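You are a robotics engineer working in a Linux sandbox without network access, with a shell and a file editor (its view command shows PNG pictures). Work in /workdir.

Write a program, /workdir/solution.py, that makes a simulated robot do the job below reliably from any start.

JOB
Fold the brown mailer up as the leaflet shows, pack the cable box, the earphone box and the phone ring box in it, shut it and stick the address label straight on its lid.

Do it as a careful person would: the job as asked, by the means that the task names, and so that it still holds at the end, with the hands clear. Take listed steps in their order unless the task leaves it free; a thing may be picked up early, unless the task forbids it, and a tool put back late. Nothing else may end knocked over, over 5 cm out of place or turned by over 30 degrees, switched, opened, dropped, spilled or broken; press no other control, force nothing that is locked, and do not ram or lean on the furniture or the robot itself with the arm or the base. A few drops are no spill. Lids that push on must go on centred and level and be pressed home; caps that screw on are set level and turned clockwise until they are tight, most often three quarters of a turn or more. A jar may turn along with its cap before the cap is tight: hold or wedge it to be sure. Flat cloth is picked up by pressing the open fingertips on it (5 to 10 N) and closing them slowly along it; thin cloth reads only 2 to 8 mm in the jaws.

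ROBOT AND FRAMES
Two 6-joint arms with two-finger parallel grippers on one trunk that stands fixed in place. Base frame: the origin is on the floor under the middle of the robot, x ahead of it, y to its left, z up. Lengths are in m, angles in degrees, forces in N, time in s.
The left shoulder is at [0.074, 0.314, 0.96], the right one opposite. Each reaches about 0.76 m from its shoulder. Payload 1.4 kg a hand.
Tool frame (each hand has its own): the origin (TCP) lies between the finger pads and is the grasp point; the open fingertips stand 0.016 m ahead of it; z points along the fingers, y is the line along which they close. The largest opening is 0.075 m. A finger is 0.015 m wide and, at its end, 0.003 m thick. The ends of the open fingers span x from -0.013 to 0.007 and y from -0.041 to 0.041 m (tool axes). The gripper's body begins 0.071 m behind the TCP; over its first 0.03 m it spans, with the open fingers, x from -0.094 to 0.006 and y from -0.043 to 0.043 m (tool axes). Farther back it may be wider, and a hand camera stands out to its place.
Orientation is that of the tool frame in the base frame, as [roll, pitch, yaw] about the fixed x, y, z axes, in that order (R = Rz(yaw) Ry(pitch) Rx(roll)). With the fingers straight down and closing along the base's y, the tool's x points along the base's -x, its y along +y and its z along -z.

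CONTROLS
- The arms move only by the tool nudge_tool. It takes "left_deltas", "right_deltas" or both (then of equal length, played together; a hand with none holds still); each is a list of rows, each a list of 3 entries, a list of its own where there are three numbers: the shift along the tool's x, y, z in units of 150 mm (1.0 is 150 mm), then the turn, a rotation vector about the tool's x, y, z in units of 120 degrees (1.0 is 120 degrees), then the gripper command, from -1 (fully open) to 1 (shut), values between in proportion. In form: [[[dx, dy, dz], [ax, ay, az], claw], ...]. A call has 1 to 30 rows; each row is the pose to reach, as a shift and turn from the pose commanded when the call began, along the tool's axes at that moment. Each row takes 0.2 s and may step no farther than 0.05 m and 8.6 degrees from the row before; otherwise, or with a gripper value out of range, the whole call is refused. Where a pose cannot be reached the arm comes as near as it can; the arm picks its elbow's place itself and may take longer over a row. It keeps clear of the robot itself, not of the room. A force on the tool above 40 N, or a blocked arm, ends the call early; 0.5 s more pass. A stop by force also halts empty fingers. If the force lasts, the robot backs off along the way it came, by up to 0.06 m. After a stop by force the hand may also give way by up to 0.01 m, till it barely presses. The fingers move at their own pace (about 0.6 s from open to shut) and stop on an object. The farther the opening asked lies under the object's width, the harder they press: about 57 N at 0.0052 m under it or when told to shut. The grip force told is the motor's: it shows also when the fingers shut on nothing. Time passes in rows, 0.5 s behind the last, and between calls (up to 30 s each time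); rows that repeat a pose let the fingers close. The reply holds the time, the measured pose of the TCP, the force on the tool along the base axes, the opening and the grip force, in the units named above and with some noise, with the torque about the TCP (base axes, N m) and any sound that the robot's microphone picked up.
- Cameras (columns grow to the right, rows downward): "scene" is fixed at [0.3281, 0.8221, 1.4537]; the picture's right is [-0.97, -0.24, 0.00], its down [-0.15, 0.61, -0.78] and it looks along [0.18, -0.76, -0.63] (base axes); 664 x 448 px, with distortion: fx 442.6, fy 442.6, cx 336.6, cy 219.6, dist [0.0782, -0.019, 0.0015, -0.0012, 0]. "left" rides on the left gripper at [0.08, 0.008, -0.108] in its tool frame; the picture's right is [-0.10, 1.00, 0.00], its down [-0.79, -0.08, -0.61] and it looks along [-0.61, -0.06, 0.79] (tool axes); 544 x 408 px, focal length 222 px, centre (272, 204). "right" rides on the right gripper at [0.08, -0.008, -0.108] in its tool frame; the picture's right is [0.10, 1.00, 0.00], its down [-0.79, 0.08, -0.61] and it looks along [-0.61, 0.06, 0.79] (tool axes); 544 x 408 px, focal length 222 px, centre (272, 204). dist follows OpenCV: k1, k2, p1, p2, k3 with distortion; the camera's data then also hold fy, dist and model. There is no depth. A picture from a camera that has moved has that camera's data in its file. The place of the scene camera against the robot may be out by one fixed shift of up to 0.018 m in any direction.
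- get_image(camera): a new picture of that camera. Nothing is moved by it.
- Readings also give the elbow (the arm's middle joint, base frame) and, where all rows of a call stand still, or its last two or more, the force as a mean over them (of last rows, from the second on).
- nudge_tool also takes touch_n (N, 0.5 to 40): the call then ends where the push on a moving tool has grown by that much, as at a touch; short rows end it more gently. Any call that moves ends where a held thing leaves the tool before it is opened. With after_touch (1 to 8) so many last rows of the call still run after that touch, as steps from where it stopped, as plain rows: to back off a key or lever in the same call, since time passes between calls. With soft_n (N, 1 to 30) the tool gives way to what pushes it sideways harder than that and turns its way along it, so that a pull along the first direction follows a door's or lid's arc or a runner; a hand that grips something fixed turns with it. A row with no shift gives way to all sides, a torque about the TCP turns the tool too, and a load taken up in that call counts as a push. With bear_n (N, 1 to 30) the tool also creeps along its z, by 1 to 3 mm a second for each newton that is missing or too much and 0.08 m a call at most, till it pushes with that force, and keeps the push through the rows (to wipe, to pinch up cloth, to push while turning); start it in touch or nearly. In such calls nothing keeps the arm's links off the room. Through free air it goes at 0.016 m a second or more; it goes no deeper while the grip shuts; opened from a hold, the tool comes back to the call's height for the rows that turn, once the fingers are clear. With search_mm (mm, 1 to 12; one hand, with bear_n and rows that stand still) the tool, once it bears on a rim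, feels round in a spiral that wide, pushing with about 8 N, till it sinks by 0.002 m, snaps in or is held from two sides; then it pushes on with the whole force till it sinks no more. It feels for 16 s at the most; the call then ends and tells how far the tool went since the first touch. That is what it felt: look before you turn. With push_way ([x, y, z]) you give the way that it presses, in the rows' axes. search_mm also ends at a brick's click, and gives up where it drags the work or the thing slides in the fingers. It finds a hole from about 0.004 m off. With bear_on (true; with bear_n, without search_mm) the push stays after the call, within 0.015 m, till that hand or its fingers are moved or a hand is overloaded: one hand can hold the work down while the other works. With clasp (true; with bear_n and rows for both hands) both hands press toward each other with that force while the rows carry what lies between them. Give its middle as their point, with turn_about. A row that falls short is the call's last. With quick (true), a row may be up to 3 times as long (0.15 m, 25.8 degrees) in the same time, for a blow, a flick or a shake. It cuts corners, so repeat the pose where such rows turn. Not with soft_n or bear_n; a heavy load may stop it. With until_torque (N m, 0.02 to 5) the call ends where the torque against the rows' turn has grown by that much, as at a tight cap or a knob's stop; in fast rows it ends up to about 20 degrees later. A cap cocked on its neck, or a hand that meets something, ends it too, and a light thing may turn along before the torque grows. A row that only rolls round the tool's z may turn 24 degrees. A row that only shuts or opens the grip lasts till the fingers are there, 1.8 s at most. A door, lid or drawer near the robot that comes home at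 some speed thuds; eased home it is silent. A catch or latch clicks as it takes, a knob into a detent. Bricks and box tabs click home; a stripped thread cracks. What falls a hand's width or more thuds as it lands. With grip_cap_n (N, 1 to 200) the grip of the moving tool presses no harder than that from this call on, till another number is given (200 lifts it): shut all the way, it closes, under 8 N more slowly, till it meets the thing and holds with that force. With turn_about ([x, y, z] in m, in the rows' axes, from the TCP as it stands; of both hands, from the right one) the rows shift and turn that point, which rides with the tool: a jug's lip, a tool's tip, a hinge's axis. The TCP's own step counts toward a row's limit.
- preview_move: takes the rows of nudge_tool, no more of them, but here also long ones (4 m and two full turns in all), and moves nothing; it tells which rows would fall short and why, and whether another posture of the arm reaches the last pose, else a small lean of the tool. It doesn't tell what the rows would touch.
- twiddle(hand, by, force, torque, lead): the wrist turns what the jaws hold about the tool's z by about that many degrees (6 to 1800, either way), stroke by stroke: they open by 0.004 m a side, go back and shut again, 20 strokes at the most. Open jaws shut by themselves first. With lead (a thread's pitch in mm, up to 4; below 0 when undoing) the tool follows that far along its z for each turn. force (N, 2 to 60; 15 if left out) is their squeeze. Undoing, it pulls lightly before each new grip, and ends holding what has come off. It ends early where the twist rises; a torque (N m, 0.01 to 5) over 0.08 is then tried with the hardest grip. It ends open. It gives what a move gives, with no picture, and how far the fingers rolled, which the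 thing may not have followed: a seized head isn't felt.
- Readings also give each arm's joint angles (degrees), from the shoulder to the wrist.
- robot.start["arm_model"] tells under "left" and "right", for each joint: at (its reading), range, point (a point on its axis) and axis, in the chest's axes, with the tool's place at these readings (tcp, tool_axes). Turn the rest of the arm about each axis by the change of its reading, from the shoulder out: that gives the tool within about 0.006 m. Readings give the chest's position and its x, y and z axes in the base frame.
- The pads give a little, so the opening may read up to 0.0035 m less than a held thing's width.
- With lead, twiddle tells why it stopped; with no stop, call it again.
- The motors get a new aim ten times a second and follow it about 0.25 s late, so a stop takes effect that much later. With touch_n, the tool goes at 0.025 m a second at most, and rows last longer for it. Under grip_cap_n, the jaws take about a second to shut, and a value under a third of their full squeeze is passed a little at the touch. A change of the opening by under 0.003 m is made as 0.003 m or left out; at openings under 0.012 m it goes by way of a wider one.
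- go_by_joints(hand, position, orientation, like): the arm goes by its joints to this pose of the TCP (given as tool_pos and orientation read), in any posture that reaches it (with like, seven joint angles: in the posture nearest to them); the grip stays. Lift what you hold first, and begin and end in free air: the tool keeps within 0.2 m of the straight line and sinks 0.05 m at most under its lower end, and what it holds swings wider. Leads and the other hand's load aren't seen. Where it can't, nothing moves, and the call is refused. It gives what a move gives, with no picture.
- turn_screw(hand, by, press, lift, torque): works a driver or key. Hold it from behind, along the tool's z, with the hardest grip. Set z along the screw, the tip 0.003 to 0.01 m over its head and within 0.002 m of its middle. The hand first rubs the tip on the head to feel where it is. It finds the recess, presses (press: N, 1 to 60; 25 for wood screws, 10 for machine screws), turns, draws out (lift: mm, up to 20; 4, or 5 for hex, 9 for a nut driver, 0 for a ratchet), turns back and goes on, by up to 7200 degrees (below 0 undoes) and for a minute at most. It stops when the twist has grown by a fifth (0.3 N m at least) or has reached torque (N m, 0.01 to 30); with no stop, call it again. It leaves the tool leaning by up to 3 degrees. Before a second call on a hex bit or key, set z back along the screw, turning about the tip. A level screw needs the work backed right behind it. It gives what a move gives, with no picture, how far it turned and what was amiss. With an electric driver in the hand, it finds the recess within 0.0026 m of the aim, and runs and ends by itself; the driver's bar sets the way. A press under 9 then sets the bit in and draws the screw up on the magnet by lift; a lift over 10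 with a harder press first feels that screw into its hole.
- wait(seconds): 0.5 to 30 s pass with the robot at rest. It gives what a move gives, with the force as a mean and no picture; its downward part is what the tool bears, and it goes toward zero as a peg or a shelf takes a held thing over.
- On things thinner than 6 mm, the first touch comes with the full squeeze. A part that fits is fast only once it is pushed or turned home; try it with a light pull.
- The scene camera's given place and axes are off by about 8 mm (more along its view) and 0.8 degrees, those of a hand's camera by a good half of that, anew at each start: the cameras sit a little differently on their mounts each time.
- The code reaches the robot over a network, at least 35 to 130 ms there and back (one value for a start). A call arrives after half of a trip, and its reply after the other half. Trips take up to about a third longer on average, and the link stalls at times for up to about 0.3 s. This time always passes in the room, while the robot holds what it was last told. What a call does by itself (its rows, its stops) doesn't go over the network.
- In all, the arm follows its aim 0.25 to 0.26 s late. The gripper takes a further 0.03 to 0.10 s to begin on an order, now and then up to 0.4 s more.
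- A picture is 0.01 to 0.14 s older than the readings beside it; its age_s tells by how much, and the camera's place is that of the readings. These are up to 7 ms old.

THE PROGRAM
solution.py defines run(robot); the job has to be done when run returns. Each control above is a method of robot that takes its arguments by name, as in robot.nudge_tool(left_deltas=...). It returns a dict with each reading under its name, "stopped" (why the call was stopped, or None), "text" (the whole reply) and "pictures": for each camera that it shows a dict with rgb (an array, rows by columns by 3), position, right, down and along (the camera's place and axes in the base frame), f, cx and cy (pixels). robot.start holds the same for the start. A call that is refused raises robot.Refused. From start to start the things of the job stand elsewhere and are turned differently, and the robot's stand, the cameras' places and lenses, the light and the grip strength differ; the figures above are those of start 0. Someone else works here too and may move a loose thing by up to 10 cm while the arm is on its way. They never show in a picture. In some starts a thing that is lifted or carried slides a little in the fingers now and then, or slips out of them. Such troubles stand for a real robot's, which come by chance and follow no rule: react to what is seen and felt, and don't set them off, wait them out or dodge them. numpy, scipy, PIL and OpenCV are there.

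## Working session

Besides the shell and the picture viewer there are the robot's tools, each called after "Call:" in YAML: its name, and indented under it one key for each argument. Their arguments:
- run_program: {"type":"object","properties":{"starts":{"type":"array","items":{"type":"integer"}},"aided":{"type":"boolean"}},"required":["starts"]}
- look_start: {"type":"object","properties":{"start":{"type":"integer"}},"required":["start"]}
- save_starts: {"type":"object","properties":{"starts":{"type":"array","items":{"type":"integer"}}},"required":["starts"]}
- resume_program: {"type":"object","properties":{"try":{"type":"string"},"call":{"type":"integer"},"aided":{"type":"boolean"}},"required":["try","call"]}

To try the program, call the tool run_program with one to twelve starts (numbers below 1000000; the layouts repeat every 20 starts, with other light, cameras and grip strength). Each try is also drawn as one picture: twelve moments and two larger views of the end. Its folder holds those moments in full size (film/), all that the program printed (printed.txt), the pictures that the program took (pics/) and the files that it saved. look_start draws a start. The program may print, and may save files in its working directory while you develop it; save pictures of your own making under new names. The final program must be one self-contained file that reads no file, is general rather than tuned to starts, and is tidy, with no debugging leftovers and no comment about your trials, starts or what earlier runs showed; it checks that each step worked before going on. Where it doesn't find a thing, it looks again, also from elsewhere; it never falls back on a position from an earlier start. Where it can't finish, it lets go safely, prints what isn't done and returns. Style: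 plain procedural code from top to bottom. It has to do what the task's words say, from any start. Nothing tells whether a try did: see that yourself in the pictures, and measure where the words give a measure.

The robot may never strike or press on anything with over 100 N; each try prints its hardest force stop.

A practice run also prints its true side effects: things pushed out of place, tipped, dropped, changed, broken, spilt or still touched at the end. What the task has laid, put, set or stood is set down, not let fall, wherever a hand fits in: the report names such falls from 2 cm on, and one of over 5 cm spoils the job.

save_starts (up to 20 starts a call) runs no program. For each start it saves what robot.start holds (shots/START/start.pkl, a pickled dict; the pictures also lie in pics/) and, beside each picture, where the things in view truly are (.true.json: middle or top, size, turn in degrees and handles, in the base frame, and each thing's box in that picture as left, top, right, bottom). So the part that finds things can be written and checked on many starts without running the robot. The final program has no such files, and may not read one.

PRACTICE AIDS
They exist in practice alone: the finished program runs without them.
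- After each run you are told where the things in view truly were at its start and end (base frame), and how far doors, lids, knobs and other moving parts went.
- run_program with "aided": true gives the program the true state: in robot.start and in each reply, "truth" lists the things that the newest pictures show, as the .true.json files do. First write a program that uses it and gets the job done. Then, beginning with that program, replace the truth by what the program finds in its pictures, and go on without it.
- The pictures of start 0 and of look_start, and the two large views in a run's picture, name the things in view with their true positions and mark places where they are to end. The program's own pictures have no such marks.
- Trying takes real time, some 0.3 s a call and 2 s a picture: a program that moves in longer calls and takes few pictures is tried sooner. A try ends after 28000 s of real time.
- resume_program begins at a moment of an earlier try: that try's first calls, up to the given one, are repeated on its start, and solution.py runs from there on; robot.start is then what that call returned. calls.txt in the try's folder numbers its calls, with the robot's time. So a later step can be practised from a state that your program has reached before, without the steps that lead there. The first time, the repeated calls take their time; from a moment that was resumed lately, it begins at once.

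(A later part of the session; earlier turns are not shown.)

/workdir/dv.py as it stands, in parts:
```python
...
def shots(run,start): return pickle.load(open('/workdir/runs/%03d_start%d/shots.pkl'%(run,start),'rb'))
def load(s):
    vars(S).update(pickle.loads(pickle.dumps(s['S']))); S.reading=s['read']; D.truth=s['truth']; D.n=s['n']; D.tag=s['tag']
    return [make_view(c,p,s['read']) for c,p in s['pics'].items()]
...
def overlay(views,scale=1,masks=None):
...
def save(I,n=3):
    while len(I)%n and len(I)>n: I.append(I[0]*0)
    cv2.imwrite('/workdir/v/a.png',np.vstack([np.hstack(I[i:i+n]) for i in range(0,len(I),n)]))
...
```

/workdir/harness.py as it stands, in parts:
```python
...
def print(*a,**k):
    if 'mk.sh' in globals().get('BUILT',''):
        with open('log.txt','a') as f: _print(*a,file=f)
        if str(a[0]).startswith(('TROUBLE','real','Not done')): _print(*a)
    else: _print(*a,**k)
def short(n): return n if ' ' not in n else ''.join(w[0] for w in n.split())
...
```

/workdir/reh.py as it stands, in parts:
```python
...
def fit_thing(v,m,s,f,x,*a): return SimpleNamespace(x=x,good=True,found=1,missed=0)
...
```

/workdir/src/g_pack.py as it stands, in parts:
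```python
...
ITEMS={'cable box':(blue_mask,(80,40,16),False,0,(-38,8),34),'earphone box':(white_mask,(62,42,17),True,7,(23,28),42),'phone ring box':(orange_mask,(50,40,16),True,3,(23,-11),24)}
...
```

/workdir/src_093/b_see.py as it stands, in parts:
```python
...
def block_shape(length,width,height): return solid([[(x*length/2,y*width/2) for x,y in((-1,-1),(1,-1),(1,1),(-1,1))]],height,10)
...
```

```bash
cd /workdir; cat runs/101_start25/log.txt | cut -c1-200 | head -90; cat k2.py dv.py
```

```text
== 0 calibrate call 1 t 1
  1 mailer 262/5 [ 364  -31 -121    0] e [4 1 0] tilt 0 
  2 calibrate 244/4 [ 360  -32 -121] e [ 3  0 -1] 
== 1 survey call 28 t 17
  5 label 100/0 [ 407 -408  -89   76] e [-1 -1  0] tilt 0 
  6 tray 112/0 [437 364  44   0] 
  7 leaflet 82/17 [658 -51 -87] 
== 2 square_up call 46 t 23
  10 drag 200/4 [337  -5 -96] e [2 1 0] 
  12 drag 156/0 [334   0 -92] e [2 1 0] 
== 3 lift_flap call 81 t 62
   peek 14 lift_flap [335   1 -92] z752 tilt 0 back=26 lid=12
  15 lift_flap 120/4 [335   1 -92] e [1 0 0] back=8(+0) 
== 4 push_flap call 118 t 100
   stop stopped (left hand): the force on the tool passed its limit at 40 N (t
push_flap, try 1: a hand gave way: stopped (left hand): the force on the tool passed its limit at 40 N (the readings are from after the stop); the commanded pose is now the measured one.
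   snag ['push_flap:705', 'rest:1144', 'rest:373']
   peek 16 snag [ 281   32 -115] z754 tilt 1 back=55
   sync [ 4.  3. -4.] [-2. -1. -0.]
  17  151/8 [ 274   38 -121] e [0 2 0] back=35(-1) 
   put back [ 274.   40. -121.] [335.   0. -90.]
  19 drag 184/9 [ 315    8 -103] e [2 0 0] 
  21 drag 188/8 [321   3 -98] e [2 2 0] 
== 5 fold_back call 226 t 197
   peek 28 fold_back [344   5 -89] z752 tilt 0
  29 fold_back 145/19 [344   6 -89] e [0 1 0] rw=21(-18) 
fold_back, try 1: the back wall does not stand.
   snag ['fold_back:714', 'require:368']
   peek 30 snag [344   6 -89] z752 tilt 0 rw=21
   sync [ 3.  2. -3.] [-2. -1. -2.]
   peek 32 fold_back [347   6 -88] z752 tilt 0 back=136 rw=21
  33 fold_back 167/14 [347   7 -88] e [1 2 0] back=79(+0) 
== 6 fold_front call 281 t 287
  34 rock 198/4 [351   7 -88] e [-1  1  0] tilt=71(-0) back=71(+3) rw=21(-9) 
  35 take_wall 134/5 [351   7 -88] e [0 3 0] tilt=71(+0) 
  36 fold_front 104/1 [394 -98 -99] e [1 1 0] front=97(-0) rw=21(-2) 
== 7 press_walls call 308 t 316
  37 press_walls 141/6 [395 -99 -99] e [1 2 1] front=56(+0) 
   peek 38 press_back [395 -99 -99] z751 tilt 0 back=162 rbe=-78
  39 press_back 129/3 [394 -98 -99] e [1 3 0] front=45(-4) back=100(+0) lbe=-45(-0) rbe=-45(+1) rw=16(+2) 
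== 8 fold_ears left call 346 t 382
  41 take_wall 210/2 [394 -98 -99] e [0 2 0] front=47(+1) 
  42 fold_ear 146/4 [401 -94 -99] e [0 2 0] front=80(+3) 
   peek 43 fold_ear [402 -94 -99] z752 tilt 1 back=78
  44 fold_ear 134/9 [402 -94 -99] e [0 2 0] back=81(-1) lbe=-44(+151) 
   peek 46 fold_ear [402 -95 -99] z751 tilt 0 lbe=-44 lfe=82
  47 fold_ear 177/12 [402 -95 -99] e [0 1 0] lfe=47(+1) 
   peek 49 fold_ear [403 -96 -99] z751 tilt 0 lbe=-44 lfe=82
fold_ears, try 1: the left front ear does not stay in.
   snag ['fold_ears:776', 'require:368']
   peek 51 snag [403 -96 -99] z751 tilt 0
   sync [ 1.  8. -1.] [ 0. -1.  1.]
  52  127/9 [404 -97 -99] e [-1  1  0] front=57(-3) 
  54 fold_ear 174/13 [405 -94 -98] e [0 2 0] front=81(-0) 
   peek 55 fold_ear [405 -95 -98] z751 tilt 0 lbe=-44 lfe=81
   peek 58 fold_ear [405 -96 -98] z751 tilt 0 lbe=-44 lfe=81
fold_ears, try 2: the left front ear does not stay in.
   snag ['fold_ears:776', 'require:368']
   peek 60 snag [405 -96 -99] z751 tilt 0
   sync [ 3.  2. -3.] [1. 0. 1.]
  61  121/9 [409 -97 -98] e [-2  1  1] front=57(-2) 
  63 fold_ear 179/11 [412 -95 -98] e [-1  2  1] front=80(-0) 
   peek 64 fold_ear [411 -96 -97] z751 tilt 0 lbe=-44 lfe=81
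   peek 67 fold_ear [412 -97 -98] z751 tilt 0 lbe=-44 lfe=82
fold_ears, try 3: the left front ear does not stay in.
   snag ['fold_ears:776', 'require:368']
   peek 69 snag [412 -98 -98] z751 tilt 0
TROUBLE 8 fold_ears did not work ['attempt']
   sync [ 2.  2. -1.] [-0.  0.  1.]
real 978 s, began 18:46:44
from dv import *
I=[]
for a in sys.argv[1:]:
    r,k,i=map(int,a.split(':')); s=shots(r,k)[i]; print(s['args']); v=replay(s)
    views=load(s); replay(s); res=fit_mailer(views,S.place,S.fold,(),1,(5,)); I+=overlay(views,.9)
save(I)
import sys,glob,pickle,json,time,os
for _f in sorted(glob.glob('/workdir/src/[a-z]_*.py'))+['/workdir/harness.py']: exec(compile(open(_f).read(),_f,'exec'))
def shots(run,start): return pickle.load(open('/workdir/runs/%03d_start%d/shots.pkl'%(run,start),'rb'))
def load(s):
    vars(S).update(pickle.loads(pickle.dumps(s['S']))); S.reading=s['read']; D.truth=s['truth']; D.n=s['n']; D.tag=s['tag']
    return [make_view(c,p,s['read']) for c,p in s['pics'].items()]
def bgr(p): return (255*(p['rgb'][...,::-1]/255.)**.7).astype(np.uint8).copy()
def overlay(views,scale=1,masks=None):
    clues,found,d=S.clues; i=0; out=[]
    for v,c in zip(views,clues):
        im=cv2.resize(bgr(v.picture) if masks is None else cv2.cvtColor(((masks(v)+1)*100).astype(np.uint8),8),None,fx=2,fy=2)
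        for k in range(len(c.seen)):
            p=(c.centre[k]+d[i]*c.normal[k]+.5)*2-.5; e=c.normal[k][::-1]*[1,-1]*4
            cv2.line(im,tuple(((p-e)*16).astype(int)),tuple(((p+e)*16).astype(int)),((0,255,0) if c.outline[k] else (255,255,0)) if found[i] else ((0,0,255) if c.outline[k] else (255,0,255)),1,cv2.LINE_AA,4); i+=1
        if v.camera=='scene' and len(c.seen): im=cv2.resize(cv2.getRectSubPix(im,(544,408),tuple(2*c.centre.mean(0))),None,fx=2,fy=2)
        out.append(cv2.resize(im,(int(544*scale),int(408*scale)),interpolation=cv2.INTER_AREA))
    return out
def save(I,n=3):
    while len(I)%n and len(I)>n: I.append(I[0]*0)
    cv2.imwrite('/workdir/v/a.png',np.vstack([np.hstack(I[i:i+n]) for i in range(0,len(I),n)]))
def replay(s):
    """repeat a saved look"""
    global pictures
    views=load(s); old=pictures; pictures=lambda *c:views
    try: look(s['args'].get('expected',{}),*s['args'].get('others',()))
    except Trouble as e: print(e)
    pictures=old
    return views
```

```bash
cd /workdir; grep -n "fold_ear\|steady\|take_wall" runs/101_start25/trace.txt | head -40; grep -n "fold_ear" runs/101_start22/trace.txt | head -12;  grep -h -A3 "== 8 " runs/101_start*/log.txt | cut -c1-160
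```

```text
106:292 take_wall:591 l [-323  -69  239] F[-1  0  0] w75.0 r [ 86  -2 189] F[0 0 1] w49.9
107:297 take_wall:592 l [-321  -72  239] F[0 0 0] w75.0 r [ 41   5 134] F[ 1 -1 -1] w49.9
108:299 take_wall:592 l [-321  -72  239] F[0 0 0] w75.0 r [ 40   6 135] F[0 0 0] w2.5
128:348 take_wall:591 l [-159  -29  132] F[0 0 0] w75.0 r [ 82 -86  88] F[-1  1  0] w71.3
129:353 take_wall:592 l [-159  -29  131] F[1 0 0] w75.0 r [ 41 -70  36] F[1 0 0] w71.3
130:355 take_wall:592 l [-159  -28  131] F[-1  0 -1] w75.0 r [ 35 -59  43] F[ 0 -1  0] w2.5
131:357 steady:758 l [-159  -28  132] F[ 0  0 -1] w75.0 r [ 36 -53  44] F[0 0 1] w2.5
132:359 fold_ear:765 l [-197   63   91] F[ 1 -3  1] w0.0 r [ 36 -53  44] F[ 1 -2  4] w2.5
133:364 fold_ear:766 l [-88  91  19] F[-1 -2  0] w0.0 r [ 41 -60  44] F[ 0 -2  4] w2.5
134:366 fold_ear:767 l [-61  52  34] F[-1 -3  1] w0.0 r [ 41 -60  44] F[-1  1  2] w2.5
135:367 fold_ear:767 l [-61  53  35] F[-1 -2  1] w0.0 r [ 41 -59  44] F[-1  0  2] w2.5
136:370 fold_ear:768 l [-110   16    8] F[1 0 0] w0.0 r [ 41 -59  44] F[0 0 3] w2.5
137:372 fold_ear:768 l [-161   -3   67] F[ 1  1 -2] w0.0 r [ 41 -59  44] F[ 3 -1  6] w2.5
138:377 fold_ear:765 l [-204  -62   95] F[ 0 -1  1] w0.0 r [ 42 -60  44] F[ 0 -1  3] w2.5
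139:382 fold_ear:766 l [-121  -98   18] F[-1 -2  1] w0.0 r [ 41 -59  44] F[ 0 -1  3] w2.5
140:384 fold_ear:767 l [-88 -54  18] F[-4  2  2] w0.0 r [ 41 -59  44] F[ 3 -2  7] w2.5
141:385 fold_ear:767 l [-88 -55  17] F[-5  1  4] w0.0 r [ 41 -59  44] F[ 3 -1  4] w2.5
142:388 fold_ear:768 l [-104  -37   23] F[ 0  1 -1] w0.0 r [ 41 -59  44] F[1 0 2] w2.5
143:390 fold_ear:768 l [-153  -55   86] F[ 1  0 -1] w0.0 r [ 41 -59  44] F[3 0 4] w2.5
144:395 fold_ear:765 l [-193  -42   97] F[ 0 -2  0] w0.0 r [ 41 -59  44] F[ 1 -1  4] w2.5
145:400 fold_ear:766 l [-124  -51   25] F[-1 -2  0] w0.0 r [ 41 -60  44] F[ 1 -1  4] w2.5
146:402 fold_ear:767 l [-89 -58  17] F[-5  1  2] w0.0 r [ 42 -59  44] F[ 3 -3  7] w2.5
147:403 fold_ear:767 l [-89 -58  17] F[-6  2  4] w0.0 r [ 42 -59  44] F[ 1 -1  6] w2.5
148:406 fold_ear:768 l [-105  -38   21] F[ 0 -1 -1] w0.0 r [ 42 -59  44] F[1 0 4] w2.5
149:408 fold_ear:768 l [-154  -55   84] F[ 0  0 -1] w0.0 r [ 42 -59  44] F[2 1 5] w2.5
154:425 take_wall:591 l [-395 -192  238] F[0 1 0] w0.0 r [ 82 -85  89] F[1 1 2] w64.4
155:430 take_wall:592 l [-394 -193  238] F[1 0 0] w0.0 r [ 43 -67  35] F[ 0 -1 -1] w64.4
156:432 take_wall:592 l [-394 -193  238] F[0 1 0] w0.0 r [ 40 -63  38] F[ 0 -1  1] w2.5
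157:434 steady:758 l [-394 -193  238] F[1 0 0] w0.0 r [ 40 -56  39] F[ 0 -1  1] w2.5
158:436 fold_ear:765 l [-196  -39   99] F[0 0 1] w0.0 r [ 40 -56  39] F[ 0 -1  0] w2.5
159:441 fold_ear:766 l [-123  -52   27] F[0 0 1] w0.0 r [ 42 -57  39] F[0 0 2] w2.5
160:443 fold_ear:767 l [-90 -53  16] F[-6  1  2] w0.0 r [ 42 -58  38] F[ 2 -2  3] w2.5
161:444 fold_ear:767 l [-89 -53  16] F[-6  2  4] w0.0 r [ 42 -58  38] F[ 2 -1  4] w2.5
162:447 fold_ear:768 l [-106  -37   22] F[1 0 1] w0.0 r [ 42 -58  38] F[1 1 2] w2.5
163:449 fold_ear:768 l [-156  -57   80] F[1 2 0] w0.0 r [ 42 -58  38] F[1 0 3] w2.5
164:454 fold_ear:765 l [-194  -41   95] F[ 0 -2  0] w0.0 r [ 41 -57  38] F[ 0 -1  1] w2.5
165:459 fold_ear:766 l [-123  -49   26] F[0 1 0] w0.0 r [ 42 -58  38] F[ 0 -1  2] w2.5
166:461 fold_ear:767 l [-89 -56  15] F[-4  1  3] w0.0 r [ 42 -57  38] F[ 2 -1  4] w2.5
167:462 fold_ear:767 l [-89 -56  15] F[-6  2  4] w0.0 r [ 42 -58  38] F[2 0 3] w2.5
168:465 fold_ear:768 l [-105  -36   20] F[1 1 0] w0.0 r [ 42 -57  38] F[1 0 2] w2.5
93:246 fold_ear:765 l [-192   69   98] F[ 1 -1  0] w0.0 r [ 38 -50  42] F[ 0 -2  3] w2.4
94:251 fold_ear:766 l [-77  97  31] F[-1 -2  2] w0.0 r [ 42 -60  43] F[-1 -1  4] w2.4
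95:253 fold_ear:767 l [-54  56  45] F[ 0 -3  0] w0.0 r [ 42 -59  43] F[0 1 3] w2.5
96:254 fold_ear:767 l [-54  57  46] F[ 0 -2  1] w0.0 r [ 42 -59  43] F[0 1 2] w2.5
97:257 fold_ear:768 l [-102   21   21] F[0 1 0] w0.0 r [ 42 -59  43] F[0 0 2] w2.5
98:259 fold_ear:768 l [-147   10   90] F[ 1  3 -2] w0.0 r [ 42 -59  43] F[0 0 2] w2.5
99:264 fold_ear:765 l [-199  -56  102] F[ 1 -2  0] w0.0 r [ 43 -60  43] F[-1  0  2] w2.5
100:269 fold_ear:766 l [-113  -89   26] F[0 0 0] w0.0 r [ 42 -60  43] F[0 0 2] w2.5
101:271 fold_ear:767 l [-64 -39  33] F[-3  3  2] w0.0 r [ 42 -60  43] F[ 2 -2  6] w2.5
102:272 fold_ear:767 l [-64 -40  33] F[-2  3  2] w0.0 r [ 42 -60  43] F[ 2 -2  6] w2.5
103:275 fold_ear:768 l [-95 -29  37] F[0 1 0] w0.0 r [ 42 -60  43] F[2 0 3] w2.5
104:277 fold_ear:768 l [-140  -45  104] F[ 0  0 -1] w0.0 r [ 42 -60  43] F[2 0 4] w2.5
== 8 fold_ears left call 233 t 261
  29 fold_ear 127/8 [ 404  -54 -100] e [ 1 -3  0] front=79(+2) 
   peek 30 fold_ear [ 406  -55 -100] z754 tilt 2 back=71 lbe=172
  31 fold_ear 115/3 [ 406  -55 -100] e [ 0 -2 -1] back=80(-0) lbe=103(-0) 
--
== 8 fold_ears left call 211 t 242
  25 take_wall 179/7 [386 -79 -99] e [-4 -8 -1] ro=0(+0) 
  26 fold_ear 159/8 [396 -74 -98] e [-4 -9 -1] front=79(+5) 
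   peek 27 fold_ear [398 -75 -98] z753 tilt 2 back=72 lbe=172
--
== 8 fold_ears left call 346 t 382
  41 take_wall 210/2 [394 -98 -99] e [0 2 0] front=47(+1) 
  42 fold_ear 146/4 [401 -94 -99] e [0 2 0] front=80(+3) 
   peek 43 fold_ear [402 -94 -99] z752 tilt 1 back=78
--
== 8 fold_ears left call 213 t 246
  26 fold_ear 164/8 [ 388  -37 -100] e [ 5 -2  0] front=80(+4) 
   peek 27 fold_ear [ 391  -39 -100] z753 tilt 1 back=74 lbe=172
  28 fold_ear 126/4 [ 390  -39 -100] e [ 6 -1  0] back=79(-1) lbe=103(+1) 
--
== 8 fold_ears left call 211 t 245
  26 fold_ear 186/8 [ 404 -107  -98] e [-8 -6 -1] front=79(+4) 
   peek 27 fold_ear [ 407 -109  -99] z753 tilt 2 back=72 lbe=172
  28 fold_ear 142/9 [ 406 -109  -99] e [-8 -4 -1] back=80(-2) lbe=103(+0) 
--
== 8 fold_ears left call 211 t 240
  26 fold_ear 159/7 [ 399  -29 -101] e [1 9 1] front=79(+4) 
   peek 27 fold_ear [ 402  -31 -101] z753 tilt 1 back=73 lbe=172
  28 fold_ear 126/8 [ 402  -31 -101] e [ 1 11  1] back=80(-0) lbe=103(+1) 
--
== 8 fold_ears left call 227 t 266
  28 fold_ear 169/7 [ 401 -109 -100] e [-7  7  1] front=79(+4) 
   peek 29 fold_ear [ 404 -111 -100] z754 tilt 2 back=71 lbe=172
  30 fold_ear 148/4 [ 404 -111 -100] e [-7  9  1] back=80(-1) lbe=103(+1) 
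--
== 8 fold_ears left call 227 t 273
  28 fold_ear 178/8 [ 392 -114  -98] e [ 4 -2 -1] front=79(+5) 
   peek 29 fold_ear [ 395 -115  -99] z753 tilt 2 back=73 lbe=172
  30 fold_ear 158/2 [ 395 -115  -99] e [ 4 -2 -1] back=82(-3) lbe=103(+1) 
--
== 8 fold_ears left call 211 t 242
  26 fold_ear 189/7 [ 395  -85 -101] e [-3 12  1] front=79(+4) lbe=-44(-2) 
   peek 27 fold_ear [ 399  -87 -102] z753 tilt 2 back=72 lbe=172
  28 fold_ear 160/5 [ 399  -87 -102] e [-3 12  2] back=80(-1) lbe=103(+1) 
--
== 8 fold_ears left call 211 t 258
  25 take_wall 172/4 [ 397 -102 -101] e [0 9 2] ro=0(+0) 
  26 fold_ear 181/6 [ 405  -97 -100] e [1 8 1] front=79(+4) 
   peek 27 fold_ear [ 408  -98 -100] z753 tilt 2 back=72 lbe=172
--
== 8 fold_ears left call 233 t 263
  29 fold_ear 132/6 [397 -94 -98] e [ 7  1 -1] front=79(+3) 
   peek 30 fold_ear [400 -96 -99] z753 tilt 1 back=75 lbe=172
  31 fold_ear 126/5 [400 -96 -99] e [5 2 0] back=81(-1) lbe=103(+0) 
--
== 8 fold_ears left call 233 t 260
  29 fold_ear 147/4 [391 -55 -99] e [10  4  0] front=79(+1) 
   peek 30 fold_ear [ 392  -56 -100] z753 tilt 1 back=75 lbe=172
  31 fold_ear 106/4 [ 392  -56 -100] e [10  4  1] back=81(-1) lbe=103(+1) 
```

```bash
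cd /workdir; cat > k6.py <<'E'
from dv import *
r,k=map(int,sys.argv[1].split(':')); sh=shots(r,k)
for i in map(int,sys.argv[2:]):
    s=sh[i]; print(i,s['tag'],s['S']['place'].round(),{short(k):round(v) for k,v in s['S']['fold'].items() if abs(v)>2})
    print('    true',{short(k):round(v['now']) for k,v in s['truth'].items() if 'now' in v and abs(v['now'])>2})
E
python3 k6.py 101:25 39 40 41 42 43 44 45 46; python3 k6.py 101:22 27 28 29 30 31; python3 k2.py 101:25:42 101:25:44
```

```text
39 look<press_back<press_walls [396. -97. -98.] {'front': 57, 'back': 69, 'lt': -5, 'li': 6, 'rt': -5, 'ri': 6, 'rw': 22}
    true {'rfe': -3, 'front': 45, 'rbe': -45, 'rw': 16, 'back': 100, 'lbe': -45}
40 look<press_walls [395. -95. -99.] {'front': 41, 'back': 100, 'flap': 3, 'lbe': -45, 'lt': -5, 'li': 6, 'lw': 3, 'rbe': -44, 'ro': -5, 'ri': 10, 'rw': 18}
    true {'front': 47, 'rbe': -45, 'rw': 16, 'back': 100, 'lbe': -45}
41 look<take_wall<steady [396. -97. -99.] {'front': 48, 'back': 99, 'lid': 2, 'flap': 2, 'lbe': -45, 'lt': -4, 'li': 7, 'lw': 3, 'rbe': -45, 'rt': -4, 'ri': 7, 'rw': 18}
    true {'front': 47, 'rbe': -45, 'rw': 16, 'back': 100, 'lbe': -45}
42 look<fold_ear<fold_ears [394. -96. -99.] {'front': 82, 'back': 99, 'lid': 3, 'lbe': -45, 'lt': -6, 'li': 6, 'lw': 3, 'rbe': -46, 'rt': -6, 'ri': 6, 'rw': 17}
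    true {'front': 80, 'rbe': -45, 'rw': 16, 'back': 96, 'lbe': -45}
43 peek<rest<fold_ear [401. -92. -99.] {'front': 82, 'back': 96, 'lbe': -46, 'lt': -6, 'li': 7, 'lw': 2, 'rbe': -46, 'rfe': -3, 'rt': -7, 'ri': 6, 'rw': 15}
    true {'front': 80, 'rbe': -45, 'rw': 16, 'back': 78, 'lbe': -44}
44 look<fold_ear<fold_ears [401. -92. -99.] {'front': 82, 'back': 96, 'lbe': -46, 'lt': -6, 'li': 7, 'lw': 2, 'rbe': -46, 'rfe': -3, 'rt': -7, 'ri': 6, 'rw': 15}
    true {'front': 79, 'rbe': -45, 'rw': 16, 'back': 81, 'lbe': -44}
45 look<fold_ear<fold_ears [402. -92. -99.] {'front': 81, 'back': 80, 'lbe': 107, 'lfe': -2, 'lt': -5, 'li': 7, 'rbe': -46, 'rfe': -3, 'rt': -7, 'ri': 5, 'rw': 17}
    true {'front': 79, 'rbe': -44, 'rw': 16, 'back': 81, 'lbe': -44}
46 peek<rest<fold_ear [402. -93. -99.] {'front': 81, 'back': 80, 'lbe': 107, 'lt': -6, 'li': 6, 'rbe': -47, 'rt': -7, 'ri': 6, 'rw': 16}
    true {'lfe': 82, 'front': 79, 'rbe': -44, 'rw': 16, 'back': 81, 'lbe': -44}
27 look<press_walls [ 395.  -60. -100.] {'front': 48, 'back': 99, 'lid': 4, 'lbe': -43, 'lt': -4, 'li': 5, 'lw': 2, 'rbe': -44, 'rt': -6, 'ri': 5}
    true {'front': 49, 'lbe': -44, 'back': 99, 'rbe': -44}
28 look<take_wall<steady [ 394.  -61. -100.] {'front': 51, 'back': 98, 'lid': 3, 'lbe': -44, 'lt': -4, 'li': 5, 'lw': 2, 'rbe': -44, 'rt': -7, 'ri': 6}
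    true {'front': 50, 'lbe': -44, 'back': 99, 'rbe': -44}
29 look<fold_ear<fold_ears [ 393.  -60. -100.] {'front': 82, 'back': 98, 'lid': 4, 'flap': 2, 'lbe': -45, 'lt': -5, 'li': 5, 'lw': 4, 'rbe': -44, 'rt': -8, 'ri': 7}
    true {'front': 79, 'lbe': -44, 'back': 95, 'rbe': -44}
30 peek<rest<fold_ear [ 405.  -57. -100.] {'front': 81, 'back': 94, 'lid': 2, 'lbe': -45, 'lt': -5, 'li': 5, 'lw': 2, 'rbe': -44, 'ro': 2, 'rt': -9, 'ri': 7}
    true {'front': 80, 'lbe': 172, 'back': 71, 'rbe': -44}
31 look<fold_ear<fold_ears [ 405.  -57. -100.] {'front': 81, 'back': 94, 'lid': 2, 'lbe': -45, 'lt': -5, 'li': 5, 'lw': 2, 'rbe': -44, 'ro': 2, 'rt': -9, 'ri': 7}
    true {'front': 78, 'lbe': 103, 'back': 80, 'rbe': -44}
{'expected': {}, 'others': ()}
  -1 fold_ear 146/4 [401 -94 -99] e [0 2 0] front=80(+3) back=96(-0) lbe=-45(-1) rw=16(-1) 
{'expected': {'left back ear': 100, 'back': 80}, 'others': ({'left back ear': np.float64(-45.65620874567826), 'back': np.float64(95.85026600375895)}, {'left back ear': 60})}
  -1 fold_ear 134/9 [402 -94 -99] e [0 2 0] back=81(-1) lbe=-44(+151) 
```

View /workdir/v/a.png

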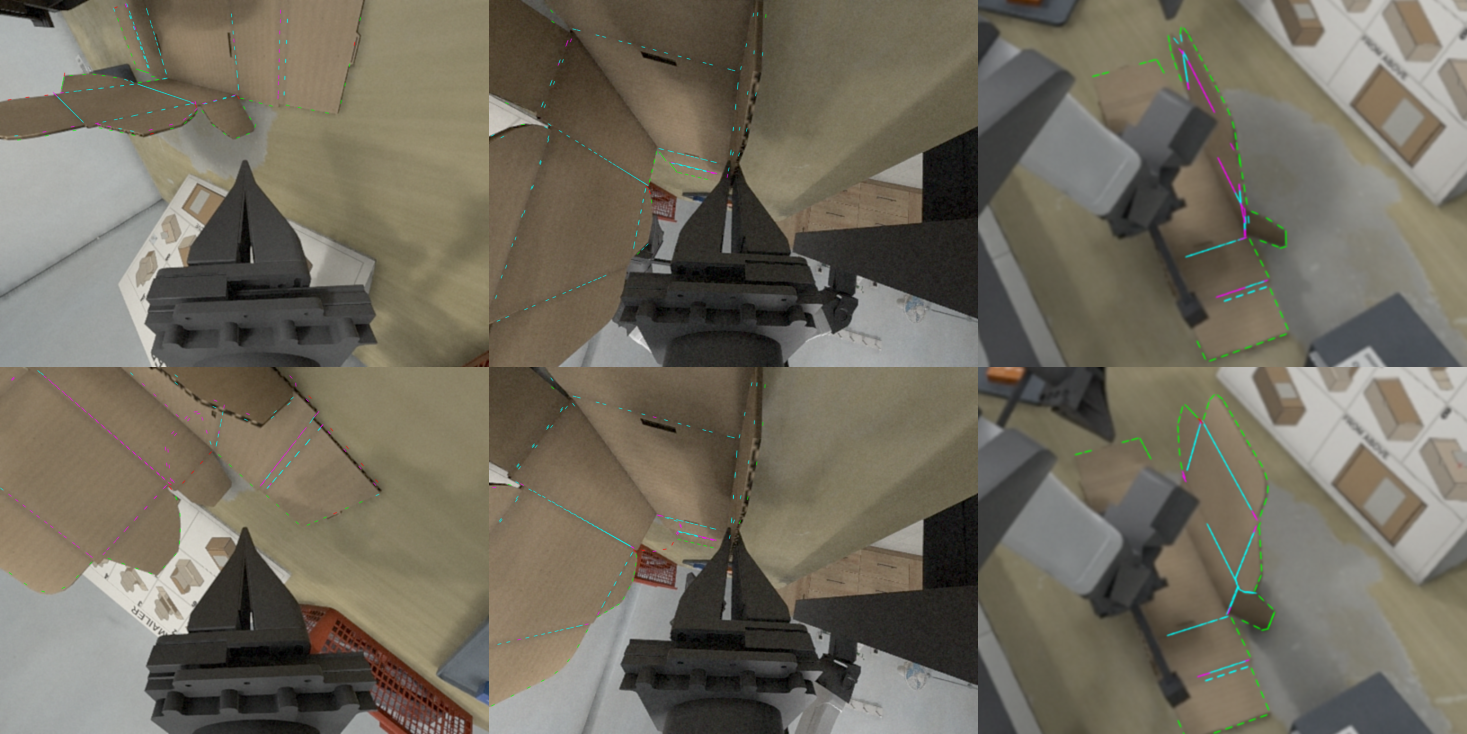

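```bash
cd /workdir; sed -n 38,100p runs/101_start25/trace.txt | cut -c1-130; for s in 22 24 27 29 31 32 33 34 36 37 39; do grep "push_flap" runs/101_start$s/trace.txt | sed -n 4p | cut -c1-130; done
```

```text
110 lift_flap:698 l [-92  36   4] F[-2  1 28] w74.5 r [ 76 195  97] F[0 0 0] w59.8
112 unpin:575 l [-96  23  81] F[ 1  0 -1] w74.7 r [ 76 195  97] F[-1  0  0] w59.8
114 lift_flap:698 l [-96  23  80] F[ 0  0 -1] w74.7 r [171 205 111] F[0 0 1] w0.0
118 checkpoint:1148 l [-96  16  76] F[ 1 -1 -1] w74.7 r [169 205 112] F[0 0 0] w0.0
120 push_flap:703 l [-96  16  76] F[0 0 1] w74.7 r [ 99 226  72] F[ 0 -1  0] w0.0
122 pin:572 l [-65 -14  17] F[0 1 0] w55.7 r [100 228  72] F[0 0 0] w0.0
124 pin:572 l [-67 -17   7] F[-2 -2  8] w55.7 r [100 228  72] F[-1  0 -1] w0.0
126 pin:573 l [-71 -20   3] F[ 0 -3 23] w55.4 r [ 99 228  72] F[0 0 0] w0.0
128 push_flap:705 l [-71 -20   4] F[ 1 -1 20] w55.4 r [ 55 228   4] F[ 3 -2  1] w0.0
130 push_flap:705 l [-72 -20   4] F[ 0 -1 22] w55.7 r [ 48  83 167] F[1 0 0] w0.0
131 push_flap:705 l [-63 -14  10] F[ 1 -1  0] w55.7 r [ 50  85 166] F[ 1  0 -1] w0.0
134 back_away:1036 l [-66 -14   9] F[-1  0  0] w55.7 r [179  76 207] F[0 0 0] w0.0
136 back_away:1036 l [-183  -17  154] F[0 1 0] w69.7 r [179  76 207] F[ 0 -1  0] w0.0
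138 park:471 l [-324  -81  238] F[0 0 0] w69.7 r [332 -53 234] F[0 0 1] w0.0
143 park:471 l [-242 -155  238] F[0 1 0] w69.7 r [317 189 235] F[-1  1  0] w0.0
145 drag:646 l [-105    2   87] F[ 1 -1  0] w0.0 r [103   6  94] F[ 1  1 -1] w0.0
150 drag:648 l [-106    1   12] F[0 1 2] w0.0 r [98  7 17] F[0 0 0] w0.0
152 drag:648 l [-105   -3    3] F[ 0  0 13] w0.0 r [106   5   6] F[0 0 9] w0.0
154 drag:656 l [-108    7    3] F[-2 -3  7] w0.0 r [106   8   6] F[ 0 -2  3] w0.0
156 drag:656 l [-113    2   95] F[-1 -1  0] w0.0 r [103   4 104] F[0 0 0] w0.0
161 drag:646 l [-104    4   85] F[ 2  2 -1] w0.0 r [97  7 91] F[-1  1  0] w0.0
166 drag:648 l [-108    3   11] F[ 1 -1  0] w0.0 r [98  7 15] F[0 1 1] w0.0
168 drag:648 l [-109   -1    3] F[ 0 -1 12] w0.0 r [105   2   5] F[1 0 9] w0.0
170 drag:656 l [-115    1    3] F[ 4 -1 10] w0.0 r [95 11  6] F[ 1 -2  3] w0.0
172 drag:656 l [-120   -6   97] F[ 0  0 -1] w0.0 r [ 95   9 105] F[ 0  0 -1] w0.0
177 drag:646 l [-103    4   85] F[-1  0 -1] w0.0 r [99  7 91] F[-1  1  0] w0.0
182 drag:648 l [-108    4   10] F[1 0 0] w0.0 r [95  7 17] F[ 1 -1  1] w0.0
184 drag:648 l [-109   -2    4] F[ 0 -1 12] w0.0 r [104  -1   6] F[ 0 -2 10] w0.0
186 drag:656 l [-113   -1    4] F[-2 -2 11] w0.0 r [105  -7   6] F[-1 -3  4] w0.0
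188 drag:656 l [-119   -6   96] F[0 1 0] w0.0 r [105 -11 103] F[-1 -1 -1] w0.0
193 drag:646 l [-105    6   86] F[0 0 1] w0.0 r [99  6 90] F[0 1 0] w0.0
198 drag:648 l [-108    5    9] F[1 0 1] w0.0 r [95  7 17] F[ 1 -1  1] w0.0
200 drag:648 l [-110    1    4] F[-1  0 14] w0.0 r [103  -1   5] F[ 1 -2  9] w0.0
202 drag:656 l [-111    1    4] F[-2  0 11] w0.0 r [102 -10   5] F[-1 -4  7] w0.0
204 drag:656 l [-117   -3   97] F[ 0 -2 -1] w0.0 r [101 -15 104] F[-1 -1  0] w0.0
209 drag:646 l [-105    6   87] F[0 1 0] w0.0 r [98  6 92] F[ 1 -1  0] w0.0
214 drag:648 l [-108    5    6] F[0 0 0] w0.0 r [96  6 15] F[0 0 1] w0.0
216 drag:648 l [-108    4    3] F[ 0 -1 14] w0.0 r [103   0   5] F[ 2 -3 10] w0.0
218 drag:656 l [-109    3    4] F[-2  0 13] w0.0 r [103  -9   5] F[ 0 -3  5] w0.0
220 drag:656 l [-115   -4   95] F[ 0  0 -1] w0.0 r [102 -11 104] F[ 1 -1  0] w0.0
225 park:471 l [-321  -84  238] F[-1 -1 -2] w0.0 r [335 -34 228] F[-1  0 -1] w0.0
226 checkpoint:1148 l [-321  -83  238] F[0 0 0] w0.0 r [335 -34 228] F[0 0 1] w0.0
228 pin:572 l [-196   -1   17] F[0 0 0] w75.0 r [335 -34 228] F[ 1  0 -1] w0.0
230 pin:572 l [-199   -4    5] F[ 0 -2  5] w75.0 r [335 -34 228] F[ 1 -1 -1] w0.0
232 pin:573 l [-203   -9    2] F[ 2  2 20] w74.7 r [335 -34 228] F[ 0 -1 -1] w0.0
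234 fold_back:712 l [-209   -8    2] F[ 1 -1 20] w74.7 r [ 62 252   4] F[ 7 -3  4] w0.0
236 fold_back:712 l [-210   -7    2] F[ 1 -1 19] w75.0 r [ 46 -89 117] F[0 1 0] w0.0
237 fold_back:712 l [-210   -7    2] F[ 3 -1 18] w75.0 r [ 46 -89 117] F[0 0 0] w0.0
240 fold_back:713 l [-210   -7    2] F[ 1 -1 18] w75.0 r [ 42 145 150] F[ 1 -1  0] w0.0
242 fold_back:713 l [-210   -7    2] F[ 1 -2 19] w75.0 r [111 143 147] F[ 0  2 -1] w0.0
244 unpin:575 l [-233  -14   81] F[ 0  0 -1] w75.0 r [110 143 147] F[0 1 0] w0.0
246 park:471 l [-321  -83  236] F[0 2 0] w75.0 r [111 143 147] F[-1  0  1] w0.0
252 back_away:1036 l [-320  -69  237] F[ 0 -1 -1] w75.0 r [179 103 184] F[ 0  2 -1] w0.0
254 park:471 l [-323  -70  237] F[0 0 0] w75.0 r [334 -80 236] F[ 0 -1  0] w0.0
259 pin:572 l [-183    1   14] F[-1  2  0] w75.0 r [333 -79 238] F[ 0 -1  0] w0.0
261 pin:572 l [-185   -2    7] F[-2 -3 11] w74.7 r [333 -79 238] F[0 0 0] w0.0
263 pin:573 l [-190   -7    4] F[ 4  1 21] w75.0 r [333 -79 238] F[-1  0  0] w0.0
265 fold_back:712 l [-191   -8    4] F[ 4  0 20] w75.0 r [ 49 239  10] F[0 2 0] w0.0
267 fold_back:712 l [-191   -7    4] F[ 4 -1 21] w75.0 r [ 40 -85 120] F[0 2 1] w0.0
268 fold_back:712 l [-191   -7    4] F[ 4  0 20] w75.0 r [ 40 -86 120] F[0 2 0] w0.0
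271 fold_back:713 l [-191   -7    4] F[ 4  0 20] w75.0 r [ 41 155 147] F[ 1 -1  1] w0.0
273 fold_back:713 l [-191   -7    4] F[ 3  0 20] w75.0 r [107 157 149] F[ 0  3 -1] w0.0
275 unpin:575 l [-222  -13   82] F[ 0 -1 -1] w75.0 r [107 156 148] F[0 0 0] w0.0
135 push_flap:705 l [-76 -20   3] F[ 0  0 20] w55.9 r [ 47  82 171] F[ 0  2 -1] w0.0
113 push_flap:705 l [-76 -19   3] F[-1  0 23] w55.9 r [ 46  84 173] F[1 1 0] w0.0
115 push_flap:705 l [-74 -20   3] F[ 0  0 22] w55.6 r [ 46  83 169] F[-1  1  1] w0.0
113 push_flap:705 l [-76 -20   2] F[ 0 -1 21] w55.9 r [ 48  83 170] F[0 2 0] w0.0
113 push_flap:705 l [-71 -19   3] F[ 1  0 20] w55.6 r [ 46  81 169] F[2 1 0] w0.0
129 push_flap:705 l [-74 -24   3] F[ 1 -1 20] w55.9 r [ 48  84 169] F[1 1 0] w0.0
129 push_flap:705 l [-75 -20   3] F[ 0  0 23] w55.9 r [ 47  83 170] F[ 1  2 -1] w0.0
113 push_flap:705 l [-69 -16   2] F[ 2  0 20] w55.8 r [ 47  83 172] F[ 1  1 -1] w0.0
113 push_flap:705 l [-72 -21   3] F[ 1 -1 21] w55.8 r [ 45  81 169] F[ 1  2 -1] w0.0
135 push_flap:705 l [-74 -19   3] F[ 0  0 23] w55.7 r [ 47  83 170] F[1 1 0] w0.0
135 push_flap:705 l [-75 -22   2] F[ 1  0 21] w56.0 r [ 48  84 168] F[ 0  2 -2] w0.0
```

```bash
cd /workdir; sed -n '/== 16/,$p' runs/101_start24/log.txt | cut -c1-170; cat g5.py; grep -h "box " runs/101_start*/log.txt | grep -v "==" | awk '{print $2,$3,$4,$5}' | sort | awk '{printf "%s; ",$0}' | cut -c1-3000
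```

```text
== 16 pack earphone box call 561 t 578
  61 earphone box 45/0 [327 297 151   5] e [ 6 -6 -1] tilt 0 
  62 earphone box 15/9 [328 298 152   5] e [ 7 -5  0] tilt 0 BAD
pack, try 1: the earphone box was not seen from close by.
   snag ['pack:868', 'pick:853', 'require:368']
   peek 63 snag [389 -69 -98] z751 tilt 0
   sync [-0.  0.  1.] [-1. -2. -1.]
  65 earphone box 0/20 [ 410 -106  -99    3] e [  89 -409  -71] tilt 0 BAD
  66 earphone box 45/0 [327 297 151   5] e [ 6 -6 -1] tilt 0 
  67 earphone box 15/9 [328 297 151   5] e [ 7 -6 -1] tilt 0 BAD
pack, try 2: the earphone box was not seen from close by.
   snag ['pack:868', 'pick:853', 'require:368']
   peek 68 snag [389 -69 -98] z751 tilt 0
   sync [1. 0. 2.] [-1. -2. -1.]
  70 earphone box 3/18 [ 412  -96 -100    3] e [  91 -399  -72] tilt 0 BAD
  71 earphone box 45/0 [327 297 151   5] e [ 6 -6 -1] tilt 0 
  72 earphone box 15/9 [329 297 151   5] e [ 8 -6 -1] tilt 0 BAD
pack, try 3: the earphone box was not seen from close by.
   snag ['pack:868', 'pick:853', 'require:368']
   peek 73 snag [389 -69 -98] z751 tilt 0
TROUBLE 16 pack did not work ['attempt']
   sync [ 1. -1.  1.] [-1. -2. -1.]
real 1096 s, began 18:47:02
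from dv import *
I=[]
for a in sys.argv[1:]:
    r,k,i=map(int,a.split(':')); s=shots(r,k)[i]
    for c,p in s['pics'].items():
        im=bgr(p)
        if c=='scene':
            v=[x for x in load(s) if x.camera=='scene'][0]; m=project(p,camera_pose(v),np.r_[S.place[:2],800]); im=cv2.resize(cv2.getRectSubPix(im,(300,225),tuple(m)),(544,408),interpolation=cv2.INTER_CUBIC)
        I.append(cv2.resize(im,(480,360),interpolation=cv2.INTER_AREA))
save(I)
cable box 14/14 [391; cable box 14/14 [406; cable box 14/14 [413; cable box 15/14 [390; cable box 15/14 [392; cable box 15/42 [390; cable box 15/44 [390; cable box 16/12 [401; cable box 16/40 [388; cable box 16/40 [391; cable box 23/0 [402; cable box 23/17 [387; cable box 24/2 [393; cable box 28/0 [405; cable box 28/0 [489; cable box 32/0 [350; cable box 32/0 [487; cable box 34/0 [293; cable box 34/0 [443; cable box 35/0 [394; cable box 35/1 [348; cable box 38/0 [377; cable box 42/0 [444; cable box 42/1 [456; cable box 46/1 [455; cable box 47/0 [391; cable box 47/0 [488; cable box 48/3 [294; cable box 49/0 [394; cable box 51/0 [349; cable box 56/0 [488; cable box 57/0 [375; cable box 58/0 [348; earphone box 0/20 [; earphone box 15/9 [328; earphone box 15/9 [328; earphone box 15/9 [329; earphone box 16/28 [206; earphone box 16/7 [411; earphone box 17/6 [409; earphone box 17/7 [; earphone box 17/7 [; earphone box 17/7 [412; earphone box 24/0 [380; earphone box 24/0 [400; earphone box 24/0 [432; earphone box 24/0 [486; earphone box 24/2 [387; earphone box 28/22 [545; earphone box 29/0 [473; earphone box 29/3 [439; earphone box 29/4 [466; earphone box 3/18 [; earphone box 30/7 [407; earphone box 32/0 [484; earphone box 33/0 [421; earphone box 34/3 [413; earphone box 35/0 [402; earphone box 35/13 [413; earphone box 36/12 [408;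 earphone box 37/0 [389; earphone box 38/0 [403; earphone box 38/10 [408; earphone box 38/2 [411; earphone box 38/2 [422; earphone box 38/9 [; earphone box 42/0 [403; earphone box 45/0 [327; earphone box 45/0 [327; earphone box 45/0 [327; earphone box 45/0 [380; earphone box 47/0 [411; earphone box 48/0 [411; earphone box 48/0 [417; earphone box 50/0 [460; phone ring box 11/10; phone ring box 11/10; phone ring box 11/12; phone ring box 13/8; phone ring box 19/10; phone ring box 2/0; phone ring box 20/0; phone ring box 22/0; phone ring box 22/0; phone ring box 22/0; phone ring box 22/0; phone ring box 22/0; phone ring box 22/0; phone ring box 22/0; phone ring box 23/0; phone ring box 27/17; phone ring box 30/0; phone ring box 31/0; phone ring box 31/2; phone ring box 32/10; phone ring box 32/13; phone ring box 33/10; phone ring box 35/0; phone ring box 36/0; phone ring box 36/0; phone ring box 36/0; phone ring box 41/0; phone ring box 42/0; phone ring box 44/0; phone ring box 44/0; phone ring box 44/0; phone ring box 44/0; phone ring box 9/11; shift_box 137/0 [384 -31; try 1: the earphone; try 2: the earphone; try 3: the earphone; 
```

```bash
cd /workdir; cat > k7.py <<'E'
from dv import *
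I=[]
for a in sys.argv[2:]:
    r,k,i=map(int,a.split(':')); s=shots(r,k)[i]; views=load(s); name=sys.argv[1]; mask,size=ITEMS[name][:2]; t=s['truth'][name]
    res=fit_thing(views,mask,block_shape(*size),standing,np.r_[t['centre'][0]*1000+6,t['centre'][1]*1000-6,t['yaw'],4],[8,8,10,1.5],(22,14,10,6,4)); print(res.found,res.missed,res.x)
    I+=overlay(views,.9)+overlay(views,.9,mask)[:1]
save(I)
E
python3 k7.py "earphone box" 101:24:62
```

```text
15 9 [328.  298.1 151.5   4.3]
```

View /workdir/v/a.png

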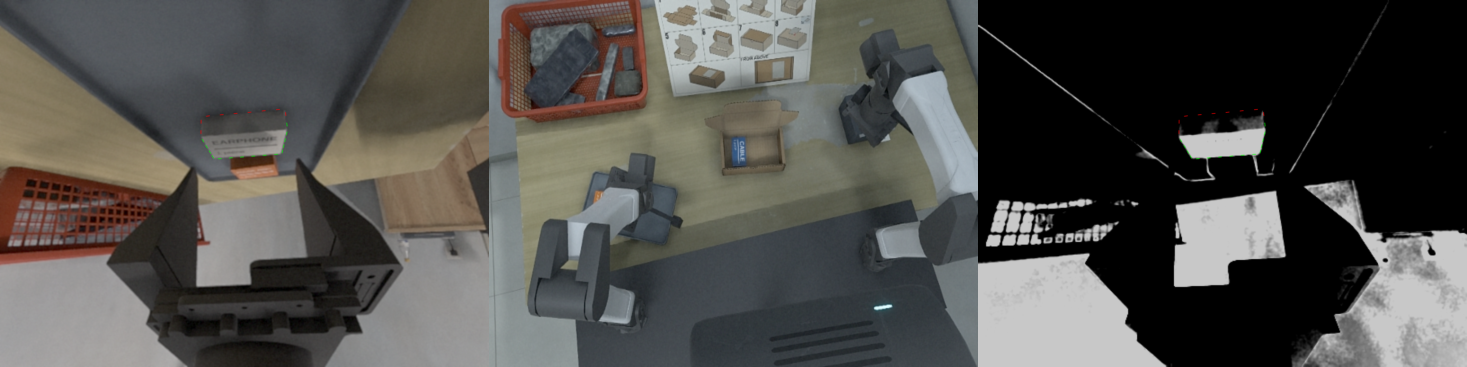

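```bash
cd /workdir; for d in runs/09[3-9]_start* runs/10*_start*; do if grep -q "label off" $d/log.txt 2>/dev/null; then echo -n "${d#runs/}: "; sed -n '/== 23/,$p' $d/log.txt | grep -E "held|tilt [0-9]+$|label off|label [0-9]+/|lay_label" | sed -E 's/ +/ /g' | tr '\n' ';' | cut -c1-330; echo; fi; done; ls runs/101_start37; tail -5 runs/101_start37/printed.txt
```

```text
093_start20:  94 label 42/2 [ 500 -316 -90 74] e [-11 -1 0] tilt 0 ; 95 label 23/3 [ 506 -315 -90 74] e [-5 0 0] tilt 0 ; 97 held 4/0 [-1.4 -0.1 0.7]; tilt 24; label off [-0. -0. 1. 0.] 79 0;

093_start21:  91 label 88/4 [ 457 -360 -88 74] e [ 3 -5 0] tilt 0 ; 92 label 69/4 [ 457 -361 -88 74] e [ 3 -6 0] tilt 0 ; 94 held 0/0 [0. 0. 0.]; tilt 26; label off [-2. -3. -2. -0.] 73 0;

093_start23:  89 label 55/3 [ 507 -441 -90 74] e [ -5 -10 -1] tilt 0 ; 90 label 39/0 [ 509 -441 -90 75] e [ -3 -10 -1] tilt 0 ; 92 held 11/0 [ 1. -0.8 1. ]; tilt 24; label off [ 1. -4. -3. 1.] 82 1;

093_start26:  88 label 44/3 [ 355 -312 -89 76] e [-6 3 1] tilt 0 ; 89 label 22/4 [ 360 -313 -89 77] e [-1 2 1] tilt 0 ; 91 held 4/2 [-1.2 1. -1.9]; tilt 22; label off [ 5. -2. 1. 0.] 97 3;

093_start30:  103 label 96/4 [ 513 -417 -90 75] e [ 2 -2 0] tilt 0 ; 104 label 79/3 [ 513 -417 -90 76] e [ 2 -2 0] tilt 0 ; 106 held 43/0 [ 2.4 -1.6 -0.3]; tilt 26; label off [ 0. 0. -1. 0.] 124 0;

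101_start22:  92 label 42/2 [ 450 -371 -90 75] e [-11 -6 0] tilt 0 ; 93 label 22/3 [ 453 -373 -90 75] e [-8 -8 0] tilt 0 ; 95 held 27/0 [1.4 2.1 2.2]; tilt 32; label off [ 1. 1. -4. 0.] 96 1;

101_start27:  87 label 82/0 [ 417 -318 -90 75] e [ 6 -3 0] tilt 0 ; 88 label 63/2 [ 417 -318 -90 75] e [ 6 -3 0] tilt 0 ; 90 held 41/0 [ 0.6 -0. 0.1]; tilt 28; label off [-1. 2. -0. 0.] 112 0;

101_start29:  89 label 61/1 [ 400 -421 -90 75] e [-11 -6 0] tilt 0 ; 90 label 78/4 [ 399 -422 -91 75] e [-12 -7 -1] tilt 0 ; 92 held 41/0 [ 0.8 -2.4 0.3]; tilt 28; label off [-0. 2. -0. 1.] 117 0;

101_start31:  88 label 18/2 [ 461 -260 -89 74] e [0 5 1] tilt 0 ; 89 label 22/4 [ 462 -258 -89 75] e [1 7 1] tilt 0 ; 91 held 5/0 [-0.2 2.1 -2.7]; tilt 26; label off [3. 3. 1. 0.] 89 0;

101_start32:  94 label 50/4 [ 409 -407 -89 76] e [-2 8 1] tilt 0 ; 95 label 69/12 [ 410 -408 -89 76] e [-1 7 1] tilt 0 ; 97 held 34/0 [0.3 0.8 0.8]; tilt 30; label off [2. 3. 0. 1.] 120 0;

101_start33:  92 label 66/2 [ 361 -420 -90 76] e [ 0 -5 0] tilt 0 ; 93 label 55/4 [ 362 -418 -90 76] e [ 1 -3 0] tilt 0 ; 95 held 26/0 [ 0.7 -4.6 0.2]; tilt 28; label off [1. 2. 1. 0.] 114 0;

101_start34:  90 label 46/4 [ 355 -360 -88 77] e [-6 5 2] tilt 0 ; 91 label 57/12 [ 369 -357 -88 75] e [8 8 2] tilt 0 ; 92 label 54/12 [ 369 -356 -89 75] e [8 9 1] tilt 0 ; 94 held 22/0 [-1.8 -3.1 -0.2]; tilt 30; label off [2. 1. 4. 1.] 118 2;

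101_start36:  95 label 98/2 [ 464 -399 -102 75] e [10 8 1] tilt 0 ; 96 label 76/5 [ 464 -398 -102 75] e [10 9 1] tilt 0 ; 97 lay_label 106/6 [ 415 14 -108] e [-3 9 2] ; 98 held 40/0 [-0.4 -1.5 -0.7]; tilt 32; label off [ 1. 1. -3. 1.] 106 0;

101_start37:  91 label 44/0 [ 459 -364 -90 74] e [-2 1 0] tilt 0 ; 92 label 23/2 [ 465 -366 -90 74] e [ 4 -1 0] tilt 0 ; 94 held 18/0 [1.9 0.8 2.8]; tilt 30; label off [-3. 1. -6. 0.] 96 0;

101_start39:  93 label 69/3 [ 417 -352 -90 76] e [11 2 1] tilt 0 ; 94 label 48/3 [ 419 -353 -91 76] e [13 1 0] tilt 0 ; 96 held 7/1 [-1.9 -1.9 1.3]; tilt 28; label off [-0. -0. -1. 0.] 82 0;

calls.txt
film
film.png
log.txt
pics
printed.txt
shots.pkl
solution.py
trace.txt
real 1448 s, began 18:47:21
```

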